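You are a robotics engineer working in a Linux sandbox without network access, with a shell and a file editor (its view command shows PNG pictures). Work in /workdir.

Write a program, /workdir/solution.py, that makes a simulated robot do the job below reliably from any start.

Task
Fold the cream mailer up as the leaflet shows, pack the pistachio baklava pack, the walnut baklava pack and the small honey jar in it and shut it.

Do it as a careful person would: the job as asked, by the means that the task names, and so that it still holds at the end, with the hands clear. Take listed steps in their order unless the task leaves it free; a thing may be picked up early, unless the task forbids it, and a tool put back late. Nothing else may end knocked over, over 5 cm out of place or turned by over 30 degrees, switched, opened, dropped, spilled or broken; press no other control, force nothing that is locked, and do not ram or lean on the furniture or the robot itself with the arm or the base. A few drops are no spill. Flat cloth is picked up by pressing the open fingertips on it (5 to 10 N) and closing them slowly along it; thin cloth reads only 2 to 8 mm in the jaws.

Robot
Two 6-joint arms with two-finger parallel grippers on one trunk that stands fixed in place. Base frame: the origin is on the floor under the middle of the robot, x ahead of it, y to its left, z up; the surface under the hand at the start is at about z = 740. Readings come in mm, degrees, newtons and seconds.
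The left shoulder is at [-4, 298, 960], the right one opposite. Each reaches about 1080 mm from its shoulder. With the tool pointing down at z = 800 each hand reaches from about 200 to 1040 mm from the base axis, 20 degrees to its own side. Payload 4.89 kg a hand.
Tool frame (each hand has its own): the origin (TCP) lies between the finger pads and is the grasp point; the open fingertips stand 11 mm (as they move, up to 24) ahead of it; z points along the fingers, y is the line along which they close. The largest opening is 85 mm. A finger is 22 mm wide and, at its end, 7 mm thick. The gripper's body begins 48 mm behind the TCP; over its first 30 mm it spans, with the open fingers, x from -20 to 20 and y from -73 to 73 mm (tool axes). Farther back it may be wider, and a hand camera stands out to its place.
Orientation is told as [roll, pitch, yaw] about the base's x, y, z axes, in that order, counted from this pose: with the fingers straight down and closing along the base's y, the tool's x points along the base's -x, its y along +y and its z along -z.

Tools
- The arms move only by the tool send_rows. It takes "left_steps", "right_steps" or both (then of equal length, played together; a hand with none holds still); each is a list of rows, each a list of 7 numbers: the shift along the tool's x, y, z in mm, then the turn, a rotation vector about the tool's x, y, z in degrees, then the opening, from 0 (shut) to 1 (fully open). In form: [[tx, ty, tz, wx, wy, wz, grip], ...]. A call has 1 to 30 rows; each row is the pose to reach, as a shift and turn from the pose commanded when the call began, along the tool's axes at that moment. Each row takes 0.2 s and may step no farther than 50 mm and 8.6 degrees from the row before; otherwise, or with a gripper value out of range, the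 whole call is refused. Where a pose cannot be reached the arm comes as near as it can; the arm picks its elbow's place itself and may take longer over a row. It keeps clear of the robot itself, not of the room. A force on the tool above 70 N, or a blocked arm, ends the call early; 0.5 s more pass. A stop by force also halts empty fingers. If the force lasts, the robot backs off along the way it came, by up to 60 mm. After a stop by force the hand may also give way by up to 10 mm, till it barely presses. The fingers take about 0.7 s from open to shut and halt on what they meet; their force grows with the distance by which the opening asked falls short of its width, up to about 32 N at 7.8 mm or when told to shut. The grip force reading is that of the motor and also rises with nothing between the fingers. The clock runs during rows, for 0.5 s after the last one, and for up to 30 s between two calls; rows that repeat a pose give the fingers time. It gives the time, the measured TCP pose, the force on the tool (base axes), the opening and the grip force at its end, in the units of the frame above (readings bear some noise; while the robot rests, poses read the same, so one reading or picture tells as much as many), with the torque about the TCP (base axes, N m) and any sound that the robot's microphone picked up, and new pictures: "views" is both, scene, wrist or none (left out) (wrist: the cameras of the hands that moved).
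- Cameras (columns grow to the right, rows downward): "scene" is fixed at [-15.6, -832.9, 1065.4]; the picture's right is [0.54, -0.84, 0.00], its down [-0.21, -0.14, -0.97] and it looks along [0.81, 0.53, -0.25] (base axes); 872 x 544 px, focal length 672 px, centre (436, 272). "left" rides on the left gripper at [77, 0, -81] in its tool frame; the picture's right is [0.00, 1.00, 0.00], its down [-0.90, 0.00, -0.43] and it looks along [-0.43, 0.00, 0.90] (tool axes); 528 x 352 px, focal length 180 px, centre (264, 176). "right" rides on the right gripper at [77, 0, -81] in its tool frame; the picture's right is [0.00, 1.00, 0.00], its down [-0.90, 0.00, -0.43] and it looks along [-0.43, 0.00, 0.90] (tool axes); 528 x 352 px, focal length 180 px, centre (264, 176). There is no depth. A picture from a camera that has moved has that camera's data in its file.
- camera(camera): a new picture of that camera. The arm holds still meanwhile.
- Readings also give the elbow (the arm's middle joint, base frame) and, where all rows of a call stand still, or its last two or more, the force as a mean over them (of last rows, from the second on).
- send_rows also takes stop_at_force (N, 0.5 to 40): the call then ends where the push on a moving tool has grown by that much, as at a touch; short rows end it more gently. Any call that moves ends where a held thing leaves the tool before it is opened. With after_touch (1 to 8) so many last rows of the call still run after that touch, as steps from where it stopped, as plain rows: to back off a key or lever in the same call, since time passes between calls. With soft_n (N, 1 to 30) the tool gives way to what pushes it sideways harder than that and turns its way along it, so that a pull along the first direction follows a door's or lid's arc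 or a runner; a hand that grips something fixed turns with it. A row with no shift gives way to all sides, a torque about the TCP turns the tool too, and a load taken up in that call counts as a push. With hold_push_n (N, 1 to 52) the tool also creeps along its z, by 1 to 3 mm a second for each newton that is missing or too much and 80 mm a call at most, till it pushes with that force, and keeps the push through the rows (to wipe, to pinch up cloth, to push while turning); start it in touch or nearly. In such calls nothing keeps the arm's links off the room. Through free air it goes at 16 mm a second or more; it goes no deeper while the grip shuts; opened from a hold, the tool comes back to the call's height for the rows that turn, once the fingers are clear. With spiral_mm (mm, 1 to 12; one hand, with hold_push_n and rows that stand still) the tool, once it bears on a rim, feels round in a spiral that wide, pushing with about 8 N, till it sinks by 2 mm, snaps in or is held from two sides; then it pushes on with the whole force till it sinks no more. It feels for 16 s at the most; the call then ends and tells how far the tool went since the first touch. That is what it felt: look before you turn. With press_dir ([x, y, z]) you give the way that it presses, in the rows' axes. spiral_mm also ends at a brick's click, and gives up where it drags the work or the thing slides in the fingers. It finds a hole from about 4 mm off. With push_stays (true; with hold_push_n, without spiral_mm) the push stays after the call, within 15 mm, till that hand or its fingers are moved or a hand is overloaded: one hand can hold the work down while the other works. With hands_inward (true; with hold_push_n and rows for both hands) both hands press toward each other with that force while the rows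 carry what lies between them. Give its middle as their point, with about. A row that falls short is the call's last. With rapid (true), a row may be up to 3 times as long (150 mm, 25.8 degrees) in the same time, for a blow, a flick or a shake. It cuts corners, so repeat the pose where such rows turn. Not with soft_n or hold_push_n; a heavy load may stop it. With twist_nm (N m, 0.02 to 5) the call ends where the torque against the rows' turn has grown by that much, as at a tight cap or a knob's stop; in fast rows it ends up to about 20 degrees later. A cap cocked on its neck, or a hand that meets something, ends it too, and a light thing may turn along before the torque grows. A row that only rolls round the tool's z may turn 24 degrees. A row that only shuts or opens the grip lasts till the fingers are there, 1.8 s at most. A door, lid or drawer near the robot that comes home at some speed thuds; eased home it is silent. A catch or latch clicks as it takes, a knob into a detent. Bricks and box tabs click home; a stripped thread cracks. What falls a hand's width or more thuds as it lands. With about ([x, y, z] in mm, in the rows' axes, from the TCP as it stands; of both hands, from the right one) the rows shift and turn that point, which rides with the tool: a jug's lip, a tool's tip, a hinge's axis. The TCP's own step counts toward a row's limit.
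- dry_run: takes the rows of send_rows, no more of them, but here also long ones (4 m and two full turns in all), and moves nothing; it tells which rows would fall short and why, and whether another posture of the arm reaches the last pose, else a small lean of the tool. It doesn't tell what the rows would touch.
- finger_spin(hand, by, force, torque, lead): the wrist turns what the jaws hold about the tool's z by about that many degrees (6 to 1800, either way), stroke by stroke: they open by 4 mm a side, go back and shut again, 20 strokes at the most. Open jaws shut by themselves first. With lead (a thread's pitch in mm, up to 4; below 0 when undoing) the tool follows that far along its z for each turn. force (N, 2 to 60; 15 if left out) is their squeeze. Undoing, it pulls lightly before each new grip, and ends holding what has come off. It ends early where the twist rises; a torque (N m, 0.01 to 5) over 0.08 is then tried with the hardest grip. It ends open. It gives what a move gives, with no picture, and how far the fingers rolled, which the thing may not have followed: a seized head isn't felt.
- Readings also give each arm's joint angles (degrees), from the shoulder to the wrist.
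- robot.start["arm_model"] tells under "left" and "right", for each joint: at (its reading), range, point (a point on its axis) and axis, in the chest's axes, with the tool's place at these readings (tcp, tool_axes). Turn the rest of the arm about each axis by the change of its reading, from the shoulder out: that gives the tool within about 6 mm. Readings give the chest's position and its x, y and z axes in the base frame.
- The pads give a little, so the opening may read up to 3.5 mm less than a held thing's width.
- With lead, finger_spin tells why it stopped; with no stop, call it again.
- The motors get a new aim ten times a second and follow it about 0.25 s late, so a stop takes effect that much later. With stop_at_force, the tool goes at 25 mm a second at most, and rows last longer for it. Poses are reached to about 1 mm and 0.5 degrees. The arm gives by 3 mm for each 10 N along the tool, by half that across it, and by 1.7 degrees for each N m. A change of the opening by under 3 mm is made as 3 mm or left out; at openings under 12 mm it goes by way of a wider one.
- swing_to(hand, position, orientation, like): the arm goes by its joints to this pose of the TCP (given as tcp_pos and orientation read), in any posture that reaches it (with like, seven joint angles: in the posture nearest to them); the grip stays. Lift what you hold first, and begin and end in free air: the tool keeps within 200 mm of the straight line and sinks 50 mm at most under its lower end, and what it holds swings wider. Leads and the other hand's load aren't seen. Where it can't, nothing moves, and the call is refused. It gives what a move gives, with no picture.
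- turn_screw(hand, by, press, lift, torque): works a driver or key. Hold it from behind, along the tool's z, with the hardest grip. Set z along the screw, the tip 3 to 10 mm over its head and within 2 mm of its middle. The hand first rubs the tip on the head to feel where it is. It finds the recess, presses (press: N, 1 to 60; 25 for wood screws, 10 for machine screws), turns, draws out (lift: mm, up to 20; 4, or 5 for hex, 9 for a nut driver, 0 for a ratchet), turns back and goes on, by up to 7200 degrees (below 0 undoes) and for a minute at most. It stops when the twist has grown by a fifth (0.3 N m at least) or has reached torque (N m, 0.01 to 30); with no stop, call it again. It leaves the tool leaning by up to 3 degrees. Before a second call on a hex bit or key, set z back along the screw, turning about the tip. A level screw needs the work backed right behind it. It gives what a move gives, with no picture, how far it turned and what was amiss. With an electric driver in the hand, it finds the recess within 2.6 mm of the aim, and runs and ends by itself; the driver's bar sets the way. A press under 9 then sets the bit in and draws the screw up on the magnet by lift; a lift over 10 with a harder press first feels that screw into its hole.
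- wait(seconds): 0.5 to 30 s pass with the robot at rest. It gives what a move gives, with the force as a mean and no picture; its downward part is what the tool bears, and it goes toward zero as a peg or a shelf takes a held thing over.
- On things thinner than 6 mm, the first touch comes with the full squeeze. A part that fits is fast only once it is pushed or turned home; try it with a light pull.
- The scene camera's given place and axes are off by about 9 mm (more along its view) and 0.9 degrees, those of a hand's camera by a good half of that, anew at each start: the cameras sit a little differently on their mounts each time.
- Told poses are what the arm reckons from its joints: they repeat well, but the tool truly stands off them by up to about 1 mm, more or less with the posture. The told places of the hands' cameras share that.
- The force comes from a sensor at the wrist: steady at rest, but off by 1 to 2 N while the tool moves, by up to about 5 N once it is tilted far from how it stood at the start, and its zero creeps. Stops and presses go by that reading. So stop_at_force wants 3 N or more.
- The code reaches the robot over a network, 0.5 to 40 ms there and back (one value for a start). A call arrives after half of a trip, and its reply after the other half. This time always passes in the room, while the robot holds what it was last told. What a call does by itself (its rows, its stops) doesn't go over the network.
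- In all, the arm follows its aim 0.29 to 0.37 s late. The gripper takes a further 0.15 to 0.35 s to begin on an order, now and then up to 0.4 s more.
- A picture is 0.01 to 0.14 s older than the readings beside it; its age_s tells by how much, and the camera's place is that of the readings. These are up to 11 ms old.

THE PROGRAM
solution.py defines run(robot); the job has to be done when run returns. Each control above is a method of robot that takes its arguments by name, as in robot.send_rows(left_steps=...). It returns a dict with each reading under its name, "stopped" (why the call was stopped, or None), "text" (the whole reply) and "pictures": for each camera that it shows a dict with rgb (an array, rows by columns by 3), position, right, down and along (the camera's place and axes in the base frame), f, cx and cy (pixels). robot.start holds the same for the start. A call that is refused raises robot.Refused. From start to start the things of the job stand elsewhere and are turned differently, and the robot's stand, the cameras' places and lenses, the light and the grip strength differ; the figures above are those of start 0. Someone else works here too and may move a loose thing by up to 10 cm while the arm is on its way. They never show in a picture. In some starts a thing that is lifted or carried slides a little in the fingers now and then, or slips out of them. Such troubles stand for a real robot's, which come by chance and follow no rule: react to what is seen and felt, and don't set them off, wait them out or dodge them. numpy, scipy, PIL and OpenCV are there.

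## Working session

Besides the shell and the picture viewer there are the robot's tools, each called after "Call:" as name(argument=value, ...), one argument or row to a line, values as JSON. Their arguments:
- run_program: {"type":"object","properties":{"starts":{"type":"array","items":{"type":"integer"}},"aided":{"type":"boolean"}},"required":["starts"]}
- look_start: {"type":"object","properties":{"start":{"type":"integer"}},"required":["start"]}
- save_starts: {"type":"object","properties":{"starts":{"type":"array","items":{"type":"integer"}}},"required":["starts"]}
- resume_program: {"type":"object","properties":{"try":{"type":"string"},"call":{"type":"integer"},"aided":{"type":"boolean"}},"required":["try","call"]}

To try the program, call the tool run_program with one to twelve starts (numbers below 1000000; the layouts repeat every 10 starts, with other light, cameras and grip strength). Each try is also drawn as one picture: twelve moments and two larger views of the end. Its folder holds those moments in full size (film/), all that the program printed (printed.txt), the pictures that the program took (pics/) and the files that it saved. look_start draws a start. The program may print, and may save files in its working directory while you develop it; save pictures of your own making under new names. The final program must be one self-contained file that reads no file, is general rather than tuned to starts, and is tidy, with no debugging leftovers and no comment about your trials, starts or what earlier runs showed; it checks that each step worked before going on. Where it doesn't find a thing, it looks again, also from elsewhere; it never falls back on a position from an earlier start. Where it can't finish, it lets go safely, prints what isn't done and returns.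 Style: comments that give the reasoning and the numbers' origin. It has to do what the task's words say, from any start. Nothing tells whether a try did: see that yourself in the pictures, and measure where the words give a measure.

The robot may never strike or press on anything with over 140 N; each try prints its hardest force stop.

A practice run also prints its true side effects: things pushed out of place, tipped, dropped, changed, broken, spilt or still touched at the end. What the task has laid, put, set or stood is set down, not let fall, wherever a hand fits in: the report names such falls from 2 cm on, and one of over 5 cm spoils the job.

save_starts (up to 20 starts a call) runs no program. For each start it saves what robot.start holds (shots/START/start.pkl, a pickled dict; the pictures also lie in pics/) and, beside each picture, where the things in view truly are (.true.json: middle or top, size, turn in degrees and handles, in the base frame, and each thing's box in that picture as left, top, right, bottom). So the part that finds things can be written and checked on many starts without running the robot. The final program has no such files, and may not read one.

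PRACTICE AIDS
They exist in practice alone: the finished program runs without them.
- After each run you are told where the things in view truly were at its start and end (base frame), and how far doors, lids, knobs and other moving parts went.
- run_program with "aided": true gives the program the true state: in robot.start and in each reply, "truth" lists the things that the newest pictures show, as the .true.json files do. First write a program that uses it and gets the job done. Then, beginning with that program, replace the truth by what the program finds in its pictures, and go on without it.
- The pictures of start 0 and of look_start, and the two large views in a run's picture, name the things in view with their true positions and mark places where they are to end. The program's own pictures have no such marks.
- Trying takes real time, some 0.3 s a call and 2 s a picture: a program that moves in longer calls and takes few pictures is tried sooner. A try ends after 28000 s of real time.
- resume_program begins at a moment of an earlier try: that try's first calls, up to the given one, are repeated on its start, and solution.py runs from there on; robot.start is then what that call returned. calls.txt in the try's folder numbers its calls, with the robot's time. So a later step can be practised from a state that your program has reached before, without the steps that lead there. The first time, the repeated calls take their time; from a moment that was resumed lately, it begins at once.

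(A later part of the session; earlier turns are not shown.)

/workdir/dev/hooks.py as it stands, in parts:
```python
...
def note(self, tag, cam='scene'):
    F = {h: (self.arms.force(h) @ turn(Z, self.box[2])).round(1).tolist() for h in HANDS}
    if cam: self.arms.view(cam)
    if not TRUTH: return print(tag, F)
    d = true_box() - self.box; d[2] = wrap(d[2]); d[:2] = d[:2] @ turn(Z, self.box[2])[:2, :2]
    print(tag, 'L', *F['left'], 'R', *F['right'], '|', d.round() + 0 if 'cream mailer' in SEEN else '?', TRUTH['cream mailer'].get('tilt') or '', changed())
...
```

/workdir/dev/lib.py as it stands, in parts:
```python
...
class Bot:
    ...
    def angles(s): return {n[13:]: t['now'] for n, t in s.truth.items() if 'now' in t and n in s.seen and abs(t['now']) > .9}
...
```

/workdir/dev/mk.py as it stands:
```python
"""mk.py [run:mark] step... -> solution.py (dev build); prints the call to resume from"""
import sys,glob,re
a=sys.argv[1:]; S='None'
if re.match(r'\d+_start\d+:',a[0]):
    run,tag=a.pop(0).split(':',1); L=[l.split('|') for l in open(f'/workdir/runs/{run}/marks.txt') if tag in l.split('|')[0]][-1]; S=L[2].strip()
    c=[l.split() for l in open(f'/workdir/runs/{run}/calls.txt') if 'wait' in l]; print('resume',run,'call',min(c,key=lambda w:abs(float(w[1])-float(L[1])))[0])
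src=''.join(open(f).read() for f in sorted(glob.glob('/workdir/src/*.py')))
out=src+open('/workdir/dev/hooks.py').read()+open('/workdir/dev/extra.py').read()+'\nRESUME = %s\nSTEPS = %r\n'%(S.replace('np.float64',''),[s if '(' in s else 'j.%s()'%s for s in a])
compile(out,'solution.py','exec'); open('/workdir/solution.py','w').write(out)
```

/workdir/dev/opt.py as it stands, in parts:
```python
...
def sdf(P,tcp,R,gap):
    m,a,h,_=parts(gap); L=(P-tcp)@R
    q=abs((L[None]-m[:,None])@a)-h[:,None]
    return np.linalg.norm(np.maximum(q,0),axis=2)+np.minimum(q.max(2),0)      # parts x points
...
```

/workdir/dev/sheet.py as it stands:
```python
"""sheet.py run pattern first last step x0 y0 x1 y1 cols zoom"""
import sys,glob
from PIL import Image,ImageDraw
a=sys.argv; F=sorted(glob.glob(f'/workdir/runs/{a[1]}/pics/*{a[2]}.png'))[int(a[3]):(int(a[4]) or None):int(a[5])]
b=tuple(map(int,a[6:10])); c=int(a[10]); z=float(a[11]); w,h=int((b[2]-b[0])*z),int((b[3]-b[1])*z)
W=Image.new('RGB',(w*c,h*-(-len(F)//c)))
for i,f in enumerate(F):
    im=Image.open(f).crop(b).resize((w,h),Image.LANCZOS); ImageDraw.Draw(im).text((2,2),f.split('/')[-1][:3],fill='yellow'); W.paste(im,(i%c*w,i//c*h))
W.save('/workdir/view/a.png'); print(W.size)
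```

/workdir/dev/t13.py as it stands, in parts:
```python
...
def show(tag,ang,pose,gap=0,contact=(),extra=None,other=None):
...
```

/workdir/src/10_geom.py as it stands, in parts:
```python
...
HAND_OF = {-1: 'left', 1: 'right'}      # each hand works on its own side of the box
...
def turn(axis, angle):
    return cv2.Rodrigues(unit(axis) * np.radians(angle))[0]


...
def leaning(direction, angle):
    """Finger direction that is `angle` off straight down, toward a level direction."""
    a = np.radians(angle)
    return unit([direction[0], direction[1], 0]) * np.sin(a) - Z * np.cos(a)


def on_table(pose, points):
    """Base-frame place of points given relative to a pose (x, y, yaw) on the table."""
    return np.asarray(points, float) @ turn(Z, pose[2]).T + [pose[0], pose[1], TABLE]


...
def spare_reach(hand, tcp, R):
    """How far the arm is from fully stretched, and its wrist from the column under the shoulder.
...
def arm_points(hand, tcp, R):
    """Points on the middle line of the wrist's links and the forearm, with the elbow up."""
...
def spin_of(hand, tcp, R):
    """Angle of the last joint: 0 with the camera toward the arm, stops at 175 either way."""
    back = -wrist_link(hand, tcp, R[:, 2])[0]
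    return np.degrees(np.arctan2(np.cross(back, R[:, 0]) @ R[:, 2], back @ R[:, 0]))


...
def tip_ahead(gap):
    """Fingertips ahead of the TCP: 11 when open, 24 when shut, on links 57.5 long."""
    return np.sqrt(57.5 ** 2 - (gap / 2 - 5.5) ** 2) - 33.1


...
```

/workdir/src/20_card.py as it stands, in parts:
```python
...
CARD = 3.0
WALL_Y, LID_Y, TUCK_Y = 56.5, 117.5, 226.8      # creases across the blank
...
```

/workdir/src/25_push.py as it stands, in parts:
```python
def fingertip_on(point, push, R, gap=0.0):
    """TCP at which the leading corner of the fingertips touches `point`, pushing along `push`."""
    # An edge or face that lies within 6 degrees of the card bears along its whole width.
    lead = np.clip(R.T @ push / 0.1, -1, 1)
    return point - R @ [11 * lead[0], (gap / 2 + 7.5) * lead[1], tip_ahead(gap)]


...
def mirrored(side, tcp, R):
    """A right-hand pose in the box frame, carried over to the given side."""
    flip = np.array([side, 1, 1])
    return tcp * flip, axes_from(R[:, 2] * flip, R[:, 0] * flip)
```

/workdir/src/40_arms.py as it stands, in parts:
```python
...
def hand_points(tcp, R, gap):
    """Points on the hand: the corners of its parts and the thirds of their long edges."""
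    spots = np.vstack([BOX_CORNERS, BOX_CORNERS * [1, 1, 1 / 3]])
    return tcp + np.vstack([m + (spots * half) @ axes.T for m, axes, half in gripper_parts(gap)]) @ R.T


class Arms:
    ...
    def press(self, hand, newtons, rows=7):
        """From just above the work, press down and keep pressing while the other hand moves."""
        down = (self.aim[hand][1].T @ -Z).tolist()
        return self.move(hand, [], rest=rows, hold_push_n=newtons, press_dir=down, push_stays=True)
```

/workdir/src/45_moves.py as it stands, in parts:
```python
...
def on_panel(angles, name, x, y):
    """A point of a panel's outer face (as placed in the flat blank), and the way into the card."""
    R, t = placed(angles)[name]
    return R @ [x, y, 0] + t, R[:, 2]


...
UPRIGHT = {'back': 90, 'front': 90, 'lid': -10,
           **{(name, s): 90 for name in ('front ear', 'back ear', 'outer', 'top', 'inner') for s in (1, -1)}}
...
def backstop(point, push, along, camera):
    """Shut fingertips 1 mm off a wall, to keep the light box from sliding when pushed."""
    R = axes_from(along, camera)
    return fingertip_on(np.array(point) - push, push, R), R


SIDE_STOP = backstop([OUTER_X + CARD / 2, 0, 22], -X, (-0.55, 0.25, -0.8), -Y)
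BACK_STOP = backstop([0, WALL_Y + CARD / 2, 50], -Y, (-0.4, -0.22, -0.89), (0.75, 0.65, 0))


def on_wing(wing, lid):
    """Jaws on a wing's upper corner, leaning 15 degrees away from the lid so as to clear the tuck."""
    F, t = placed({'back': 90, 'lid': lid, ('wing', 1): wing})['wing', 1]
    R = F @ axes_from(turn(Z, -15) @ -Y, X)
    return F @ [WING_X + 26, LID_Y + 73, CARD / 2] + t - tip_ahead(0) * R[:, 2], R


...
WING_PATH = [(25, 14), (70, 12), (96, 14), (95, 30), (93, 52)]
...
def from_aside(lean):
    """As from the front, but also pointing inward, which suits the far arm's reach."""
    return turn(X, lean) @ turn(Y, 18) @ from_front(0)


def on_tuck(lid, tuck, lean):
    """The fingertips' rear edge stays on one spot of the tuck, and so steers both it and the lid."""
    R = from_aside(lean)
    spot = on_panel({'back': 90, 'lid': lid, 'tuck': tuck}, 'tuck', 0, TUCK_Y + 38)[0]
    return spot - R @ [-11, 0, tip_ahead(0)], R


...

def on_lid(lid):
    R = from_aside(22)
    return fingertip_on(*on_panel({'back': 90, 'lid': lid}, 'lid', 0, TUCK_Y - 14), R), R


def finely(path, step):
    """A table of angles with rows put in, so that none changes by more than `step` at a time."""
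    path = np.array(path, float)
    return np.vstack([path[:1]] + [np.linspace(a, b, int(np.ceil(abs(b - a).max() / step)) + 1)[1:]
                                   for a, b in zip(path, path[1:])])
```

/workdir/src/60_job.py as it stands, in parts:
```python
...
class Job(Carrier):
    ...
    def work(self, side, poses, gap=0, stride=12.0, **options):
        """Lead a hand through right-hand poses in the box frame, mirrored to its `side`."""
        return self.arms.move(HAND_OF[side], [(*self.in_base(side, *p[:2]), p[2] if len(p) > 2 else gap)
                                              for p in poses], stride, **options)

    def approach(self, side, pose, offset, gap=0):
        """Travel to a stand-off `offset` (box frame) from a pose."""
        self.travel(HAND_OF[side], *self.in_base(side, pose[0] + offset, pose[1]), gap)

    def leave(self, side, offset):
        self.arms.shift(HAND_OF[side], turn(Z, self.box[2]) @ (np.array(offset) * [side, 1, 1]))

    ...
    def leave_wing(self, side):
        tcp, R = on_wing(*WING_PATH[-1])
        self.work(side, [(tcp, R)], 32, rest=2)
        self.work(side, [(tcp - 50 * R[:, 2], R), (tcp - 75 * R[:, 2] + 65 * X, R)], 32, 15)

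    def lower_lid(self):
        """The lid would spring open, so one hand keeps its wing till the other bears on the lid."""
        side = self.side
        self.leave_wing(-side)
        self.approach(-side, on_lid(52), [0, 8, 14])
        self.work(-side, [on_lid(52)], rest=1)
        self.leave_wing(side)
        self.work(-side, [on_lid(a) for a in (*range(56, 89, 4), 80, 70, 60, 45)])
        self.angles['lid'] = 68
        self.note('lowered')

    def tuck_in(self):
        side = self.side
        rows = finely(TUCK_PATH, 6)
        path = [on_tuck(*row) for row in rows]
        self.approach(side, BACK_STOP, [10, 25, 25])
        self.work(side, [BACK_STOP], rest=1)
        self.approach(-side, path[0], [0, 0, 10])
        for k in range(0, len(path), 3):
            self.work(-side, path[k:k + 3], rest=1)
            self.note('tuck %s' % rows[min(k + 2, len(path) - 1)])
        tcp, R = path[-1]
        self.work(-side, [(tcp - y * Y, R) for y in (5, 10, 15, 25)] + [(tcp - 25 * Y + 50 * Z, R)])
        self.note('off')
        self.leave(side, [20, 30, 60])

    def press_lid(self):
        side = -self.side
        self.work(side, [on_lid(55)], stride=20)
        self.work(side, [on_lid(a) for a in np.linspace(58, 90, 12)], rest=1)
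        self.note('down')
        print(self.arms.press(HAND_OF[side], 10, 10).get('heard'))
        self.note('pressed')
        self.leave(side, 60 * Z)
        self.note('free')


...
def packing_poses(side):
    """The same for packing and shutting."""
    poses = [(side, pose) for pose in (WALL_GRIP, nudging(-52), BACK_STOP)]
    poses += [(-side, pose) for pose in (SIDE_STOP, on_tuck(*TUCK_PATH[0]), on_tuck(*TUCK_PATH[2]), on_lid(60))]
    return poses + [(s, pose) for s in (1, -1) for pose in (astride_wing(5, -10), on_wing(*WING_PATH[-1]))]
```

Call:
resume_program(
  try="035_start8",
  call=249,
  aided=true,
)

```text
start 8: the program ran to its end; ended at 592 s after 61 calls; force stops 0; side effects: none; picture: runs/040_start8/film.png
truly, at the start (base frame, mm): cream mailer middle [699.0, -322.0, 741.0], turned -126.0 degrees; pistachio baklava pack middle [934.0, -87.0, 754.0], turned -95.0 degrees; cream mailer inside top [702.0, -324.0, 743.0], turned -126.0 degrees; walnut baklava pack middle [978.0, -278.0, 754.0], turned -11.0 degrees; small honey jar middle [618.0, -639.0, 756.0], turned -164.0 degrees; cream mailer right front ear middle [562.0, -365.0, 741.0], turned to -0.0 degrees (shut 90.0, open 0.0); cream mailer right inner wall middle [587.0, -477.0, 741.0], turned to 0.0 degrees (shut 90.0, open 0.0); cream mailer right wall top middle [607.0, -450.0, 741.0], turned to 0.0 degrees (shut 90.0, open 0.0); cream mailer right outer wall middle [626.0, -422.0, 741.0], turned to -0.0 degrees (shut 90.0, open 0.0); cream mailer left front ear middle [697.0, -178.0, 741.0], turned to -0.0 degrees (shut 90.0, open 0.0); cream mailer front wall middle [629.0, -271.0, 741.0], turned to 0.0 degrees (shut 90.0, open 0.0); cream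 mailer right back ear middle [701.0, -465.0, 741.0], turned to 0.0 degrees (shut 90.0, open 0.0); cream mailer left wall top middle [791.0, -194.0, 741.0], turned to 0.0 degrees (shut 90.0, open 0.0); cream mailer left inner wall middle [811.0, -167.0, 741.0], turned to 0.0 degrees (shut 90.0, open 0.0); cream mailer left outer wall middle [772.0, -221.0, 741.0], turned to -0.0 degrees (shut 90.0, open 0.0)
truly, at the end (base frame, mm): cream mailer middle [741.0, -288.0, 741.0], turned -101.0 degrees; pistachio baklava pack middle [751.0, -241.0, 757.0], turned 169.0 degrees; cream mailer inside top [745.0, -289.0, 743.0], turned -101.0 degrees; walnut baklava pack middle [743.0, -285.0, 757.0], turned -11.0 degrees; small honey jar middle [733.0, -334.0, 759.0], turned -55.0 degrees; cream mailer tuck flap middle [667.0, -274.0, 840.0], turned to 19.6 degrees (shut 90.0, open 0.0); cream mailer lid middle [744.0, -289.0, 821.0], turned to 68.8 degrees (shut 90.0, open 0.0); cream mailer back wall middle [795.0, -299.0, 772.0], turned to 91.3 degrees (shut 90.0, open 0.0); cream mailer front wall middle [686.0, -277.0, 772.0], turned to 90.8 degrees (shut 90.0, open 0.0); cream mailer right lid wing middle [720.0, -368.0, 800.0], turned to 88.5 degrees (shut 90.0, open 0.0); cream mailer left lid wing middle [752.0, -206.0, 800.0], turned to 88.5 degrees (shut 90.0, open 0.0); cream mailer right wall top middle [723.0, -377.0, 802.0], turned to 92.7 degrees (shut 90.0, open 0.0); cream mailer left wall top middle [758.0, -200.0, 802.0], turned to 94.2 degrees (shut 90.0, open 0.0); cream mailer right back ear middle [753.0, -383.0, 770.0], turned to 89.5 degrees (shut 90.0, open 0.0); cream mailer right inner wall middle [724.0, -373.0, 772.0], turned to 86.6 degrees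 (shut 90.0, open 0.0); cream mailer right outer wall middle [722.0, -380.0, 772.0], turned to 89.6 degrees (shut 90.0, open 0.0)
truly, parts that move: cream mailer right front ear turns from 90 (shut) to 0 (open) degrees: -0 at the start, -0 to -0 on the way, -0 at the end; cream mailer right inner wall turns from 90 (shut) to 0 (open) degrees: 0 at the start, 0 to 86.6 on the way, 86.6 at the end; cream mailer right wall top turns from 90 (shut) to 0 (open) degrees: 0 at the start, 0 to 92.8 on the way, 92.7 at the end; cream mailer right outer wall turns from 90 (shut) to 0 (open) degrees: -0 at the start, -0 to 89.6 on the way, 89.6 at the end; cream mailer left front ear turns from 90 (shut) to 0 (open) degrees: -0 at the start, -0 to -0 on the way, -0 at the end; cream mailer front wall turns from 90 (shut) to 0 (open) degrees: 0 at the start, 0 to 91.3 on the way, 90.8 at the end; cream mailer right back ear turns from 90 (shut) to 0 (open) degrees: 0 at the start, 0 to 89.5 on the way, 89.5 at the end; cream mailer left wall top turns from 90 (shut) to 0 (open) degrees: 0 at the start, 0 to 94.5 on the way, 94.2 at the end
gripped 3.2 3.2 L 3.0 1.0 -0.5 R -3.3 0.1 -1.1 | [-1. -1.  1.] 2 wL=23 tL=94 lid=10 tR=93 oL=90 iL=85 wR=25 oR=90 iR=86 back=91
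wings L -1.8 2.1 3.9 R 4.7 -1.6 -2.1 | [ 1. -4.  1.]  wL=92 lid=50 wR=95 front=91
lowered L -0.1 0.1 -1.0 R 0.5 -0.8 -2.2 | [-1. -3.  1.]  wL=88 lid=57 wR=88
tuck [65.7  0.  14. ] L -0.9 1.0 0.5 R -1.0 0.0 -0.9 | [-1. -3.  1.]  tuck=3 lid=68
tuck [81.7  0.  12.5] L -0.4 0.1 0.6 R -1.1 0.2 -0.6 | [-1. -3.  1.]  tuck=4 lid=82
tuck [87.2 11.1 12. ] L -0.3 0.5 2.2 R -1.0 0.0 -0.7 | [-1. -3.  1.]  tuck=7 lid=88
tuck [87.6 27.8 12. ] L -1.3 -2.6 6.3 R -1.1 -0.1 -0.8 | [-1. -3.  1.]  tuck=19
tuck [87.9 44.4 12. ] L -1.2 -2.5 8.1 R -0.8 0.3 -0.5 | [-1. -1.  1.]  tuck=37
tuck [86. 61. 15.] L -1.5 -5.0 8.1 R -1.5 2.0 -0.7 | [ 0.  3. -1.]  tuck=45 lid=87
tuck [81.  78.  20.3] L -0.7 -7.5 1.3 R -0.7 7.2 -0.7 | [ 1.  5. -1.]  tuck=51
tuck [70.7 93.7 26. ] L 0.2 -2.9 1.2 R -0.4 4.5 -0.4 | [ 1.  4. -1.]  tuck=29
tuck [ 56.3 102.7  28. ] L -0.5 0.3 -0.3 R -0.8 1.0 -0.6 | [ 0.  3. -1.]  tuck=24 lid=79
tuck [ 45. 112.  28.] L 0.3 -0.9 0.7 R -1.2 0.9 -0.6 | [ 0.  3. -1.]  lid=72
tuck [ 45. 130.  28.] L -0.1 0.4 0.0 R -1.0 0.8 -0.5 | [ 0.  3. -1.]  lid=74
tuck [ 55.5 130.   28. ] L -0.6 0.7 1.2 R -0.9 0.1 -0.5 | [ 0.  3. -1.]  lid=82
tuck [ 66. 124.  28.] L -0.3 0.4 8.6 R -1.0 0.2 -0.4 | [ 0.  3. -1.]  lid=87
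off L 0.0 0.3 -0.9 R -1.0 0.3 -0.5 | [ 0.  3. -1.]  lid=69
down L -0.5 -0.1 2.8 R -1.4 -0.3 -1.0 | [ 0.  3. -1.]  lid=87
None
pressed L -0.6 -0.3 9.1 R -1.2 -0.3 -0.9 | [ 0.  3. -1.]  tuck=20
free L -0.4 0.2 -0.9 R -0.9 -0.2 -0.8 | [ 0.  3. -1.]  lid=69
later L -0.1 0.4 -0.7 R -1.1 -0.2 -0.9 | [ 0.  3. -1.]
```

```bash
cd /workdir
python3 - <<'E'
p='src/45_moves.py'; s=open(p).read()
a=s.index('def on_tuck'); b=s.index('def on_lid')
s=s[:a]+'''def rear_edge_at(point, lean):
    R = from_aside(lean)
    return point - R @ [-11, 0, tip_ahead(0)], R


def on_tuck(lid, tuck, lean, out=33):
    """The fingertips' rear edge on a spot of the tuck, `out` mm from its crease."""
    return rear_edge_at(on_panel({'back': 90, 'lid': lid, 'tuck': tuck}, 'tuck', 0, TUCK_Y + out)[0], lean)


# A push on the stiff tuck's face only shuts the lid. So the tuck is pressed down over the front
# wall until its edge slips onto the fingers' side. Pushing that edge toward the lid's hinge then
# raises the lid and bends the tuck to 110 degrees, as in a toggle. Places are (y, z).
TUCK_CREASING = [on_tuck(lid, 0, 6, 43) for lid in range(48, 88, 6)] + [
    rear_edge_at(np.array([0, y, z]), 6) for y, z in (
        (-94, 60), (-92, 20), (-80, 45), (-64, 69), (-34, 69), (-60, 85), (-80, 100), (-95, 105))]
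# (lid, tuck): the tuck's edge clears the front wall while the lid is short of 59 degrees.
TUCK_PATH = [(50, 35), (50, 100), (48, 132), (67, 122)]


'''+s[b:]
s=s.replace("fingertip_on(np.array(point) - push, push, R), R","fingertip_on(np.array(point), push, R), R")
open(p,'w').write(s)
p='src/60_job.py'; s=open(p).read()
a=s.index('    def tuck_in'); b=s.index('    def press_lid')
s=s[:a]+'''    def crease_tuck(self):
        side = self.side
        self.approach(side, BACK_STOP, [10, 25, 25])
        self.work(side, [BACK_STOP], rest=1)
        self.approach(-side, TUCK_CREASING[0], [0, 0, 15])
        self.work(-side, TUCK_CREASING[:-8])
        for pose in TUCK_CREASING[-8:]:
            self.work(-side, [pose], stride=7, rest=1)
            self.note('crease %s' % (pose[0] + pose[1] @ [-11, 0, 24])[1:])

    def tuck_in(self):
        side = self.side
        rows = finely(TUCK_PATH, 6)
        path = [on_tuck(*row, 25) for row in rows]
        self.approach(-side, path[0], [0, -5, 5])
        for k in range(0, len(path), 3):
            self.work(-side, path[k:k + 3], rest=1)
            self.note('tuck %s' % rows[min(k + 2, len(path) - 1)])
        tcp, R = path[-1]
        self.work(-side, [(tcp - y * Y, R) for y in (5, 10, 15, 25)] + [(tcp - 25 * Y + 50 * Z, R)])
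        self.note('off')
        self.leave(side, [20, 30, 60])

'''+s[b:]
s=s.replace("on_tuck(*TUCK_PATH[0]), on_tuck(*TUCK_PATH[2]), on_lid(60))","TUCK_CREASING[0], on_lid(52))")
open(p,'w').write(s)
E
cat > dev/t22.py <<'E'
exec(open('/workdir/dev/t13.py').read().split("if __name__")[0])
for p in TUCK_CREASING+[on_tuck(*r,25) for r in TUCK_PATH]+[on_lid(52)]:
    tcp,R=mirrored(-1,*p); print(round(spare_reach('left',on_table((735,-300,-100),tcp),turn(Z,-100)@R)),end=' ')
E
python3 dev/t22.py;  python3 dev/mk.py 040_start8:lower_lid "j.see_box(j.side)" crease_tuck "j.angles.update(true_angles())" tuck_in press_lid "j.arms.wait(5); j.note('later')"; grep -n "wait" runs/040_start8/calls.txt | tail -8;  cut -d'|' -f1,2 runs/040_start8/marks.txt
```

```text
39 50 59 68 75 81 85 86 87 76 61 37 56 70 82 109 101 86 99 48 resume 040_start8 call 266
233:233 475.9 s wait
249:249 503.6 s wait
257:257 520.4 s wait
266:266 539.7 s wait
299:299 575.2 s wait
307:307 585.2 s wait
308:308 590.7 s wait
310:310 591.8 s wait
j.fold_wings()|520.4
j.lower_lid()|539.7
j.tuck_in()|575.2
j.press_lid()|585.2
j.arms.wait(5); j.note('later')|591.8
```

Call:
resume_program(
  try="040_start8",
  call=266,
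  aided=true,
)

```text
start 8: the program ran to its end; ended at 606 s after 57 calls; force stops 0; side effects: none; picture: runs/041_start8/film.png
truly, at the start (base frame, mm): cream mailer middle [699.0, -322.0, 741.0], turned -126.0 degrees; pistachio baklava pack middle [934.0, -87.0, 754.0], turned -95.0 degrees; cream mailer inside top [702.0, -324.0, 743.0], turned -126.0 degrees; walnut baklava pack middle [978.0, -278.0, 754.0], turned -11.0 degrees; small honey jar middle [618.0, -639.0, 756.0], turned -164.0 degrees; cream mailer right front ear middle [562.0, -365.0, 741.0], turned to -0.0 degrees (shut 90.0, open 0.0); cream mailer right inner wall middle [587.0, -477.0, 741.0], turned to 0.0 degrees (shut 90.0, open 0.0); cream mailer right wall top middle [607.0, -450.0, 741.0], turned to 0.0 degrees (shut 90.0, open 0.0); cream mailer right outer wall middle [626.0, -422.0, 741.0], turned to -0.0 degrees (shut 90.0, open 0.0); cream mailer left front ear middle [697.0, -178.0, 741.0], turned to -0.0 degrees (shut 90.0, open 0.0); cream mailer front wall middle [629.0, -271.0, 741.0], turned to 0.0 degrees (shut 90.0, open 0.0); cream mailer right back ear middle [701.0, -465.0, 741.0], turned to 0.0 degrees (shut 90.0, open 0.0); cream mailer left wall top middle [791.0, -194.0, 741.0], turned to 0.0 degrees (shut 90.0, open 0.0); cream mailer left inner wall middle [811.0, -167.0, 741.0], turned to 0.0 degrees (shut 90.0, open 0.0); cream mailer left outer wall middle [772.0, -221.0, 741.0], turned to -0.0 degrees (shut 90.0, open 0.0)
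truly, at the end (base frame, mm): cream mailer middle [734.0, -285.0, 741.0], turned -99.0 degrees; pistachio baklava pack middle [736.0, -237.0, 757.0], turned 171.0 degrees; cream mailer inside top [738.0, -286.0, 743.0], turned -99.0 degrees; walnut baklava pack middle [731.0, -281.0, 757.0], turned -9.0 degrees; small honey jar middle [694.0, -326.0, 759.0], turned -49.0 degrees; cream mailer tuck flap middle [660.0, -273.0, 842.0], turned to 14.1 degrees (shut 90.0, open 0.0); cream mailer lid middle [738.0, -286.0, 821.0], turned to 68.9 degrees (shut 90.0, open 0.0); cream mailer back wall middle [789.0, -294.0, 772.0], turned to 91.3 degrees (shut 90.0, open 0.0); cream mailer front wall middle [679.0, -276.0, 772.0], turned to 90.6 degrees (shut 90.0, open 0.0); cream mailer right lid wing middle [716.0, -366.0, 800.0], turned to 88.5 degrees (shut 90.0, open 0.0); cream mailer left lid wing middle [743.0, -203.0, 800.0], turned to 88.5 degrees (shut 90.0, open 0.0); cream mailer right wall top middle [720.0, -374.0, 802.0], turned to 92.6 degrees (shut 90.0, open 0.0); cream mailer left wall top middle [749.0, -196.0, 802.0], turned to 94.0 degrees (shut 90.0, open 0.0); cream mailer right back ear middle [750.0, -379.0, 770.0], turned to 89.5 degrees (shut 90.0, open 0.0); cream mailer right inner wall middle [720.0, -371.0, 772.0], turned to 86.7 degrees (shut 90.0, open 0.0); cream mailer right outer wall middle [719.0, -378.0, 772.0], turned to 89.6 degrees (shut 90.0, open 0.0)
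truly, parts that move: cream mailer right front ear turns from 90 (shut) to 0 (open) degrees: -0 at the start, -0 to -0 on the way, -0 at the end; cream mailer right inner wall turns from 90 (shut) to 0 (open) degrees: 0 at the start, 0 to 86.7 on the way, 86.7 at the end; cream mailer right wall top turns from 90 (shut) to 0 (open) degrees: 0 at the start, 0 to 92.8 on the way, 92.6 at the end; cream mailer right outer wall turns from 90 (shut) to 0 (open) degrees: -0 at the start, -0 to 89.6 on the way, 89.6 at the end; cream mailer left front ear turns from 90 (shut) to 0 (open) degrees: -0 at the start, -0 to -0 on the way, -0 at the end; cream mailer front wall turns from 90 (shut) to 0 (open) degrees: 0 at the start, 0 to 91.3 on the way, 90.6 at the end; cream mailer right back ear turns from 90 (shut) to 0 (open) degrees: 0 at the start, 0 to 89.5 on the way, 89.5 at the end; cream mailer left wall top turns from 90 (shut) to 0 (open) degrees: 0 at the start, 0 to 94.5 on the way, 94 at the end
see L 0.1 0.2 -0.9 R 0.1 -0.4 -2.0 | [-1. -3.  1.]  lid=57 wR=88 wL=88 tR=93 tL=94 front=90 back=91 iR=87 iL=85 oR=90
crease [-94.   60.1] L 0.2 0.5 3.7 R -0.7 0.1 -0.8 | [0. 0. 0.]  tuck=8 lid=88
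crease [-92.   20.1] L -0.6 -2.4 3.2 R -0.9 0.2 -0.5 | [0. 8. 0.] 24 tuck=38
crease [-80.   45.1] L -0.2 -3.9 0.1 R -1.2 3.8 -1.3 | [ 0. 10.  0.] 23 tuck=28
crease [-64.   69.1] L -0.3 0.2 -0.4 R -0.3 0.9 -0.9 | [ 1.  2. -1.]  tuck=18 lid=85
crease [-34.   69.1] L -0.7 -1.7 1.5 R -0.4 1.4 -1.1 | [ 1.  2. -1.]  lid=88 oL=90
crease [-60.   85.1] L -0.6 0.2 -0.6 R -0.5 0.8 -1.0 | [ 1.  2. -1.]  lid=78
crease [-80.  100.1] L -0.7 0.6 -0.6 R -0.4 0.6 -1.1 | [ 1.  2. -1.]  lid=77
crease [-95.  105.1] L -0.7 0.3 -0.6 R -0.6 0.7 -0.9 | [ 1.  2. -1.]  lid=76
tuck [50.  46.8] L -0.2 0.2 -0.3 R -0.7 0.2 -0.8 | [ 1.  2. -1.]  lid=74
tuck [50.  64.5] L -0.4 0.3 -0.2 R -0.5 0.2 -0.9 | [ 1.  2. -1.]  
tuck [50.  82.3] L -0.4 -0.1 -0.4 R -0.6 0.1 -0.9 | [ 1.  2. -1.]  
tuck [ 50. 100.] L -0.6 0.1 -0.6 R -0.8 0.3 -1.1 | [ 1.  2. -1.]  
tuck [ 49. 116.] L -0.1 0.2 -0.1 R -0.8 0.3 -1.0 | [ 1.  2. -1.]  
tuck [ 48. 132.] L -0.1 -0.2 -0.6 R -0.8 0.7 -1.1 | [ 1.  2. -1.]  
tuck [ 62.2 124.5] L 0.0 0.5 1.5 R -0.7 0.3 -1.0 | [ 0. -1.  0.]  lid=85
tuck [ 67. 122.] L -0.2 0.6 4.0 R -0.5 0.3 -0.9 | [ 0. -1.  0.]  lid=88
off L -0.3 0.5 -1.0 R -0.7 0.3 -1.1 | [ 0. -1.  0.]  lid=69
down L 0.0 -0.1 2.0 R -1.1 0.2 -1.3 | [ 0. -1.  0.]  lid=88
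None
pressed L -1.1 -1.2 10.0 R -1.4 -0.2 -1.0 | [ 0. -1.  0.]  tuck=14
free L -0.3 0.5 -0.6 R -1.3 -0.0 -0.8 | [ 0. -1.  0.]  lid=69
later L -0.1 0.3 -0.5 R -1.5 -0.0 -1.0 | [ 0. -1.  0.]
```

```bash
cd /workdir && python3 - <<'E'
p='src/45_moves.py'; s=open(p).read()
a=s.index('BACK_STOP ='); b=s.index('def on_wing')
s=s[:a]+'''# The fingertips' end on the lid's hinge, sloping as the lid will: the box can neither tip nor slide back.
HINGE_HOLD = backstop([0, WALL_Y + 2, 65], turn(X, -38) @ -Z, turn(X, -38) @ leaning(-X, 18), X)


'''+s[b:]
open(p,'w').write(s)
p='src/60_job.py'; s=open(p).read()
s=s.replace('''        self.approach(side, BACK_STOP, [10, 25, 25])
        self.work(side, [BACK_STOP], rest=1)
''','''        self.approach(side, HINGE_HOLD, [5, 10, 20])
        self.work(side, [HINGE_HOLD])
        self.arms.press(HAND_OF[side], 8)
        self.note('held')
''').replace('BACK_STOP','HINGE_HOLD')
open(p,'w').write(s)
E
cat >> dev/t22.py <<'E'
print(HINGE_HOLD)
for cfg,s in (((735,-300,-100),1),((736,250,-90),-1),((765,77,-110),1)):
    tcp,R=mirrored(s,*HINGE_HOLD); q=on_table(cfg,tcp),turn(Z,cfg[2])@R; print(spare_reach(HAND_OF[s],*q),spin_of(HAND_OF[s],*q))
E
python3 dev/t22.py;  python3 dev/mk.py 040_start8:lower_lid "j.see_box(j.side)" crease_tuck "j.angles.update(true_angles())" tuck_in press_lid "j.arms.wait(5); j.note('later')"
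```

```text
39 50 59 68 75 81 85 86 87 76 61 37 56 70 82 109 101 86 99 48 (array([-3. , 74.7, 85.8]), array([[ 1. ,  0. , -0.3],
       [-0.2, -0.8, -0.6],
       [-0.2,  0.6, -0.7]]))
20.541816230671202 -88.35962862995042
-2.930979605717198 91.89313286619236
-41.27938080486342 -57.33221187085388
resume 040_start8 call 266
```

Call:
resume_program(
  try="040_start8",
  call=266,
  aided=true,
)

```text
start 8: the program ran to its end; ended at 609 s after 59 calls; force stops 0; side effects: none; picture: runs/042_start8/film.png
truly, at the start (base frame, mm): cream mailer middle [699.0, -322.0, 741.0], turned -126.0 degrees; pistachio baklava pack middle [934.0, -87.0, 754.0], turned -95.0 degrees; cream mailer inside top [702.0, -324.0, 743.0], turned -126.0 degrees; walnut baklava pack middle [978.0, -278.0, 754.0], turned -11.0 degrees; small honey jar middle [618.0, -639.0, 756.0], turned -164.0 degrees; cream mailer right front ear middle [562.0, -365.0, 741.0], turned to -0.0 degrees (shut 90.0, open 0.0); cream mailer right inner wall middle [587.0, -477.0, 741.0], turned to 0.0 degrees (shut 90.0, open 0.0); cream mailer right wall top middle [607.0, -450.0, 741.0], turned to 0.0 degrees (shut 90.0, open 0.0); cream mailer right outer wall middle [626.0, -422.0, 741.0], turned to -0.0 degrees (shut 90.0, open 0.0); cream mailer left front ear middle [697.0, -178.0, 741.0], turned to -0.0 degrees (shut 90.0, open 0.0); cream mailer front wall middle [629.0, -271.0, 741.0], turned to 0.0 degrees (shut 90.0, open 0.0); cream mailer right back ear middle [701.0, -465.0, 741.0], turned to 0.0 degrees (shut 90.0, open 0.0); cream mailer left wall top middle [791.0, -194.0, 741.0], turned to 0.0 degrees (shut 90.0, open 0.0); cream mailer left inner wall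 middle [811.0, -167.0, 741.0], turned to 0.0 degrees (shut 90.0, open 0.0); cream mailer left outer wall middle [772.0, -221.0, 741.0], turned to -0.0 degrees (shut 90.0, open 0.0)
truly, at the end (base frame, mm): cream mailer middle [733.0, -285.0, 741.0], turned -99.0 degrees; pistachio baklava pack middle [738.0, -237.0, 757.0], turned 171.0 degrees; walnut baklava pack middle [731.0, -281.0, 757.0], turned -9.0 degrees; small honey jar middle [717.0, -329.0, 759.0], turned -52.0 degrees; cream mailer tuck flap middle [659.0, -273.0, 841.0], turned to 17.4 degrees (shut 90.0, open 0.0); cream mailer lid middle [737.0, -286.0, 821.0], turned to 68.8 degrees (shut 90.0, open 0.0); cream mailer back wall middle [788.0, -294.0, 772.0], turned to 91.3 degrees (shut 90.0, open 0.0); cream mailer front wall middle [678.0, -276.0, 772.0], turned to 90.6 degrees (shut 90.0, open 0.0); cream mailer right lid wing middle [715.0, -366.0, 800.0], turned to 88.5 degrees (shut 90.0, open 0.0); cream mailer right wall top middle [718.0, -374.0, 802.0], turned to 92.6 degrees (shut 90.0, open 0.0); cream mailer left wall top middle [748.0, -196.0, 802.0], turned to 93.9 degrees (shut 90.0, open 0.0); cream mailer right back ear middle [749.0, -379.0, 770.0], turned to 89.5 degrees (shut 90.0, open 0.0); cream mailer right inner wall middle [719.0, -370.0, 772.0], turned to 86.8 degrees (shut 90.0, open 0.0); cream mailer right outer wall middle [718.0, -377.0, 772.0], turned to 89.6 degrees (shut 90.0, open 0.0); cream mailer left outer wall middle [748.0, -193.0, 772.0], turned to 89.6 degrees (shut 90.0, open 0.0); leaflet middle [1089.0, -586.0, 873.0], turned -134.0 degrees
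truly, parts that move: cream mailer right front ear turns from 90 (shut) to 0 (open) degrees: -0 at the start, -0 to 89.5 on the way, 89.5 at the end; cream mailer right inner wall turns from 90 (shut) to 0 (open) degrees: 0 at the start, 0 to 86.8 on the way, 86.8 at the end; cream mailer right wall top turns from 90 (shut) to 0 (open) degrees: 0 at the start, 0 to 92.7 on the way, 92.6 at the end; cream mailer right outer wall turns from 90 (shut) to 0 (open) degrees: -0 at the start, -0 to 89.6 on the way, 89.6 at the end; cream mailer left front ear turns from 90 (shut) to 0 (open) degrees: -0 at the start, -0 to -0 on the way, -0 at the end; cream mailer front wall turns from 90 (shut) to 0 (open) degrees: 0 at the start, 0 to 91.3 on the way, 90.6 at the end; cream mailer right back ear turns from 90 (shut) to 0 (open) degrees: 0 at the start, 0 to 89.5 on the way, 89.5 at the end; cream mailer left wall top turns from 90 (shut) to 0 (open) degrees: 0 at the start, 0 to 94.5 on the way, 93.9 at the end
see L 0.2 0.2 -0.8 R -0.1 -0.7 -1.7 | [-1. -3.  1.]  lid=57 wR=88 wL=88 tR=93 tL=94 front=90 back=91 iL=85 oR=90 oL=90
held L -0.2 -0.0 -0.2 R -1.5 0.4 0.0 | [ 0. -2.  0.]  
crease [-94.   60.1] L -0.5 -0.6 3.1 R -1.8 0.2 0.5 | [ 0. -2.  0.]  tuck=8 lid=88
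crease [-92.   20.1] L -0.3 -3.9 5.9 R -1.9 1.9 0.7 | ? 16 tuck=46 lid=87
crease [-80.   45.1] L -0.7 -5.1 -0.1 R -1.5 5.3 -1.1 | ? 16 tuck=39
crease [-64.   69.1] L -1.1 0.0 0.0 R -1.3 -0.1 -0.3 | [ 0. -2. -1.]  tuck=22 lid=86
crease [-34.   69.1] L -0.3 -2.4 2.2 R -1.6 0.9 -0.5 | [ 0. -2. -1.]  lid=88
crease [-60.   85.1] L -0.2 0.1 -0.8 R -1.5 0.4 -0.7 | [ 0. -2. -1.]  lid=78
crease [-80.  100.1] L -0.8 0.6 -0.6 R -1.6 0.1 -0.4 | [ 0. -2. -1.]  lid=76
crease [-95.  105.1] L -0.2 0.6 -0.8 R -1.4 -0.0 -0.5 | [ 0. -2. -1.]  
tuck [50.  46.8] L -0.4 0.6 0.0 R -1.5 -0.0 -0.5 | [ 0. -2. -1.]  lid=74
tuck [50.  64.5] L -0.1 0.2 -0.2 R -1.4 -0.1 -0.2 | [ 0. -2. -1.]  
tuck [50.  82.3] L -0.4 -0.1 0.0 R -1.3 -0.0 -0.6 | [ 0. -2. -1.]  
tuck [ 50. 100.] L -0.2 0.1 -0.4 R -1.5 0.1 -0.6 | [ 0. -2. -1.]  
tuck [ 49. 116.] L -0.3 -0.0 0.1 R -1.4 -0.1 -0.6 | [ 0. -2. -1.]  
tuck [ 48. 132.] L -0.1 -0.1 -0.5 R -1.6 0.8 -0.3 | [ 0. -2.  0.]  
tuck [ 62.2 124.5] L -0.5 -1.1 1.1 R -1.7 -0.2 -0.2 | [ 0. -2.  0.]  lid=85
tuck [ 67. 122.] L 0.4 1.4 5.6 R -1.4 0.2 -0.4 | [ 0. -2.  0.]  tuck=20 lid=87
off L -0.5 0.5 -0.9 R -1.4 0.2 -0.7 | [ 0. -2.  0.]  lid=69
down L -0.2 -0.4 2.8 R -1.9 -0.3 -0.6 | [ 0. -2.  0.]  lid=87
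None
pressed L -0.8 -0.8 10.0 R -1.7 -0.4 -0.3 | [ 0. -2.  0.]  tuck=17
free L -0.3 0.7 -0.9 R -1.7 -0.5 -0.6 | [ 0. -2.  0.]  lid=69
later L -0.4 0.6 -0.8 R -1.7 -0.2 -0.6 | [ 0. -2.  0.]
```

```bash
cd /workdir && python3 dev/sheet.py 042_start8 scene 1 9 1 280 170 540 400 4 1.2; grep -n "" runs/042_start8/calls.txt | sed -n 268,280p
```

```text
(1248, 552)
268:268 542.4 s camera
269:269 543.5 s wait
270:270 549.8 s send_rows
271:271 550.9 s send_rows
272:272 552.9 s send_rows
273:273 553.0 s camera
274:274 554.5 s send_rows
275:275 557.9 s send_rows
276:276 559.4 s send_rows
277:277 559.4 s camera
278:278 561.5 s send_rows
279:279 561.5 s camera
280:280 563.2 s send_rows
```

View /workdir/view/a.png

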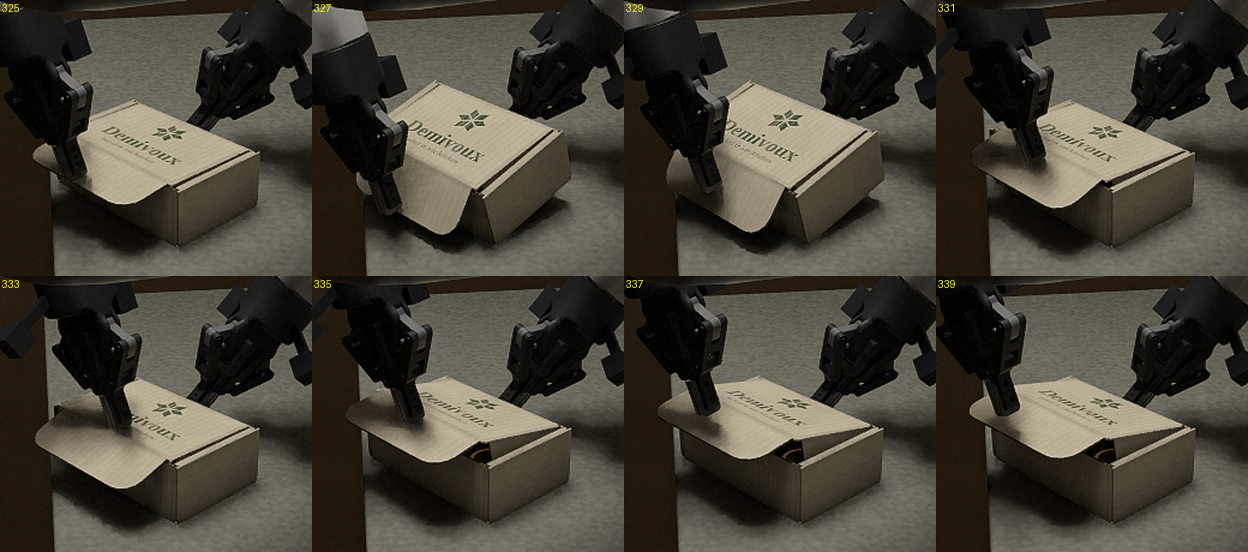

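```bash
cd /workdir && python3 - <<'E'
p='src/45_moves.py'; s=open(p).read()
a=s.index("# The fingertips' end on the lid's hinge"); b=s.index('def on_wing')
s=s[:a]+'''BACK_STOP = backstop([0, WALL_Y + CARD / 2, 45], -Y, (-0.4, -0.22, -0.89), (0.75, 0.65, 0))


'''+s[b:]
a=s.index("# A push on the stiff tuck's face"); b=s.index('def finely')
s=s[:a]+'''# A push on the stiff tuck's face only shuts the lid, so the tuck is first bent over the front wall.
TUCK_OVER_WALL = [on_tuck(87, tuck, 10, 42) for tuck in (*range(-24, 69, 6), 50, 35, 20, 0, -25)]
# Pushing its edge toward the lid's hinge with the fingers' side then raises the lid and bends the
# tuck to 110 degrees, as in a toggle. The fingertips' places are (y, z).
TUCK_TOGGLE = [rear_edge_at(np.array([0, y, z]), 3) for y, z in (
    (-112, 78), (-99, 78), (-87, 62), (-76, 58), (-64, 68), (-34, 69), (-60, 82), (-80, 96), (-95, 100))]
# (lid, tuck): the tuck's edge clears the front wall while the lid is short of 59 degrees.
TUCK_PATH = [(50, 35), (50, 100), (48, 132), (67, 122)]


def on_lid(lid, out=95, lean=22):
    R = from_aside(lean)
    return fingertip_on(*on_panel({'back': 90, 'lid': lid}, 'lid', 0, LID_Y + out), R), R


'''+s[b:]
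open(p,'w').write(s)
p='src/60_job.py'; s=open(p).read()
a=s.index('    def lower_lid'); b=s.index('    def tuck_in')
s=s[:a]+'''    def lower_lid(self):
        """The lid would spring open, so one hand keeps its wing till the other bears on the lid."""
        side = self.side
        self.leave_wing(side)
        self.approach(side, on_lid(52, 52, -5), [0, 10, 14])
        self.work(side, [on_lid(52, 52, -5)], rest=1)
        self.leave_wing(-side)
        self.note('on lid')
        self.work(side, [on_lid(a, 52, -5) for a in range(56, 89, 4)])
        self.arms.press(HAND_OF[side], 7)
        self.angles['lid'] = 88
        self.note('lowered')

    def bend_tuck(self):
        side = self.side
        self.approach(-side, TUCK_OVER_WALL[0], 10 * Z)
        for k in range(1, len(TUCK_OVER_WALL), 5):
            self.work(-side, TUCK_OVER_WALL[k:k + 5], rest=1)
            self.note('bend %d' % k)
        self.leave(-side, [0, -45, 10])
        self.leave(side, [0, 25, 35])
        self.angles.update({'lid': 69, 'tuck': 27})
        self.note('bent')

    def crease_tuck(self):
        side = self.side
        self.approach(side, BACK_STOP, [10, 25, 25])
        self.work(side, [BACK_STOP], rest=1)
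        self.approach(-side, TUCK_TOGGLE[0], [0, -10, 0])
        for pose in TUCK_TOGGLE:
            self.work(-side, [pose], stride=7, rest=1)
            self.note('toggle %s' % (pose[0] + pose[1] @ [-11, 0, 24])[1:])

'''+s[b:]
s=s.replace('HINGE_HOLD','BACK_STOP').replace('TUCK_CREASING[0]','TUCK_TOGGLE[-1]')
open(p,'w').write(s)
E
cat > dev/t22.py <<'E'
exec(open('/workdir/dev/t13.py').read().split("if __name__")[0])
def B(s,p,cfg=(735,-300,-100)):
    tcp,R=mirrored(s,*p[:2]); return on_table(cfg,tcp),turn(Z,cfg[2])@R
for p in TUCK_OVER_WALL[::4]+TUCK_TOGGLE+[on_tuck(*r,25) for r in TUCK_PATH]+[on_lid(52)]:
    print(round(spare_reach('left',*B(-1,p))),end=' ')
for a,b in ((on_lid(52,52,-5),on_wing(*WING_PATH[-1])),(on_lid(88,52,-5),TUCK_OVER_WALL[4]),(on_lid(88,52,-5),TUCK_OVER_WALL[15]),(BACK_STOP,TUCK_TOGGLE[5])):
    print(spare_reach('right',*B(1,a)),sdf(hand_points(*mirrored(-1,*b),0),*a,0).min(),cKDTree(arm_points('left',*B(-1,b))).query(arm_points('right',*B(1,a)))[0].min())
W={**UPRIGHT,('wing',1):90,('wing',-1):90}
p=on_lid(52,52,-5); show('lid',{**W,'lid':52},p,0,[p[0]+24*p[1][:,2]])
E
python3 dev/t22.py;  python3 dev/mk.py 040_start8:fold_wings lower_lid bend_tuck crease_tuck "j.angles.update(true_angles())" tuck_in press_lid "j.arms.wait(5); j.note('later')"
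```

```text
93 99 98 92 91 92 89 78 70 62 51 26 46 61 72 109 101 86 99 48 199.20420332695846 62.48630724907596 316.9978894416979
232.75306398212956 22.087086762668395 181.42575834654286
232.75306398212956 21.262275361117002 177.35334287362997
134.30708586774233 62.12100616045718 217.40652457862555
lid min 1.2 | back/lid 13 pad/lid 15 inner/lid 27 
resume 040_start8 call 257
```

```bash
cd /workdir && sed -i "s/def on_lid(lid, out=95, lean=22):/def on_lid(lid, out=95, lean=22, x=0):/; s/'lid', 0, LID_Y + out), R), R/'lid', x, LID_Y + out), R), R/" src/45_moves.py && sed -i "s/, 52, -5)/, 52, -5, 18)/g" src/60_job.py && python3 dev/mk.py 040_start8:fold_wings lower_lid bend_tuck crease_tuck "j.angles.update(true_angles())" tuck_in press_lid "j.arms.wait(5); j.note('later')"
```

```text
resume 040_start8 call 257
```

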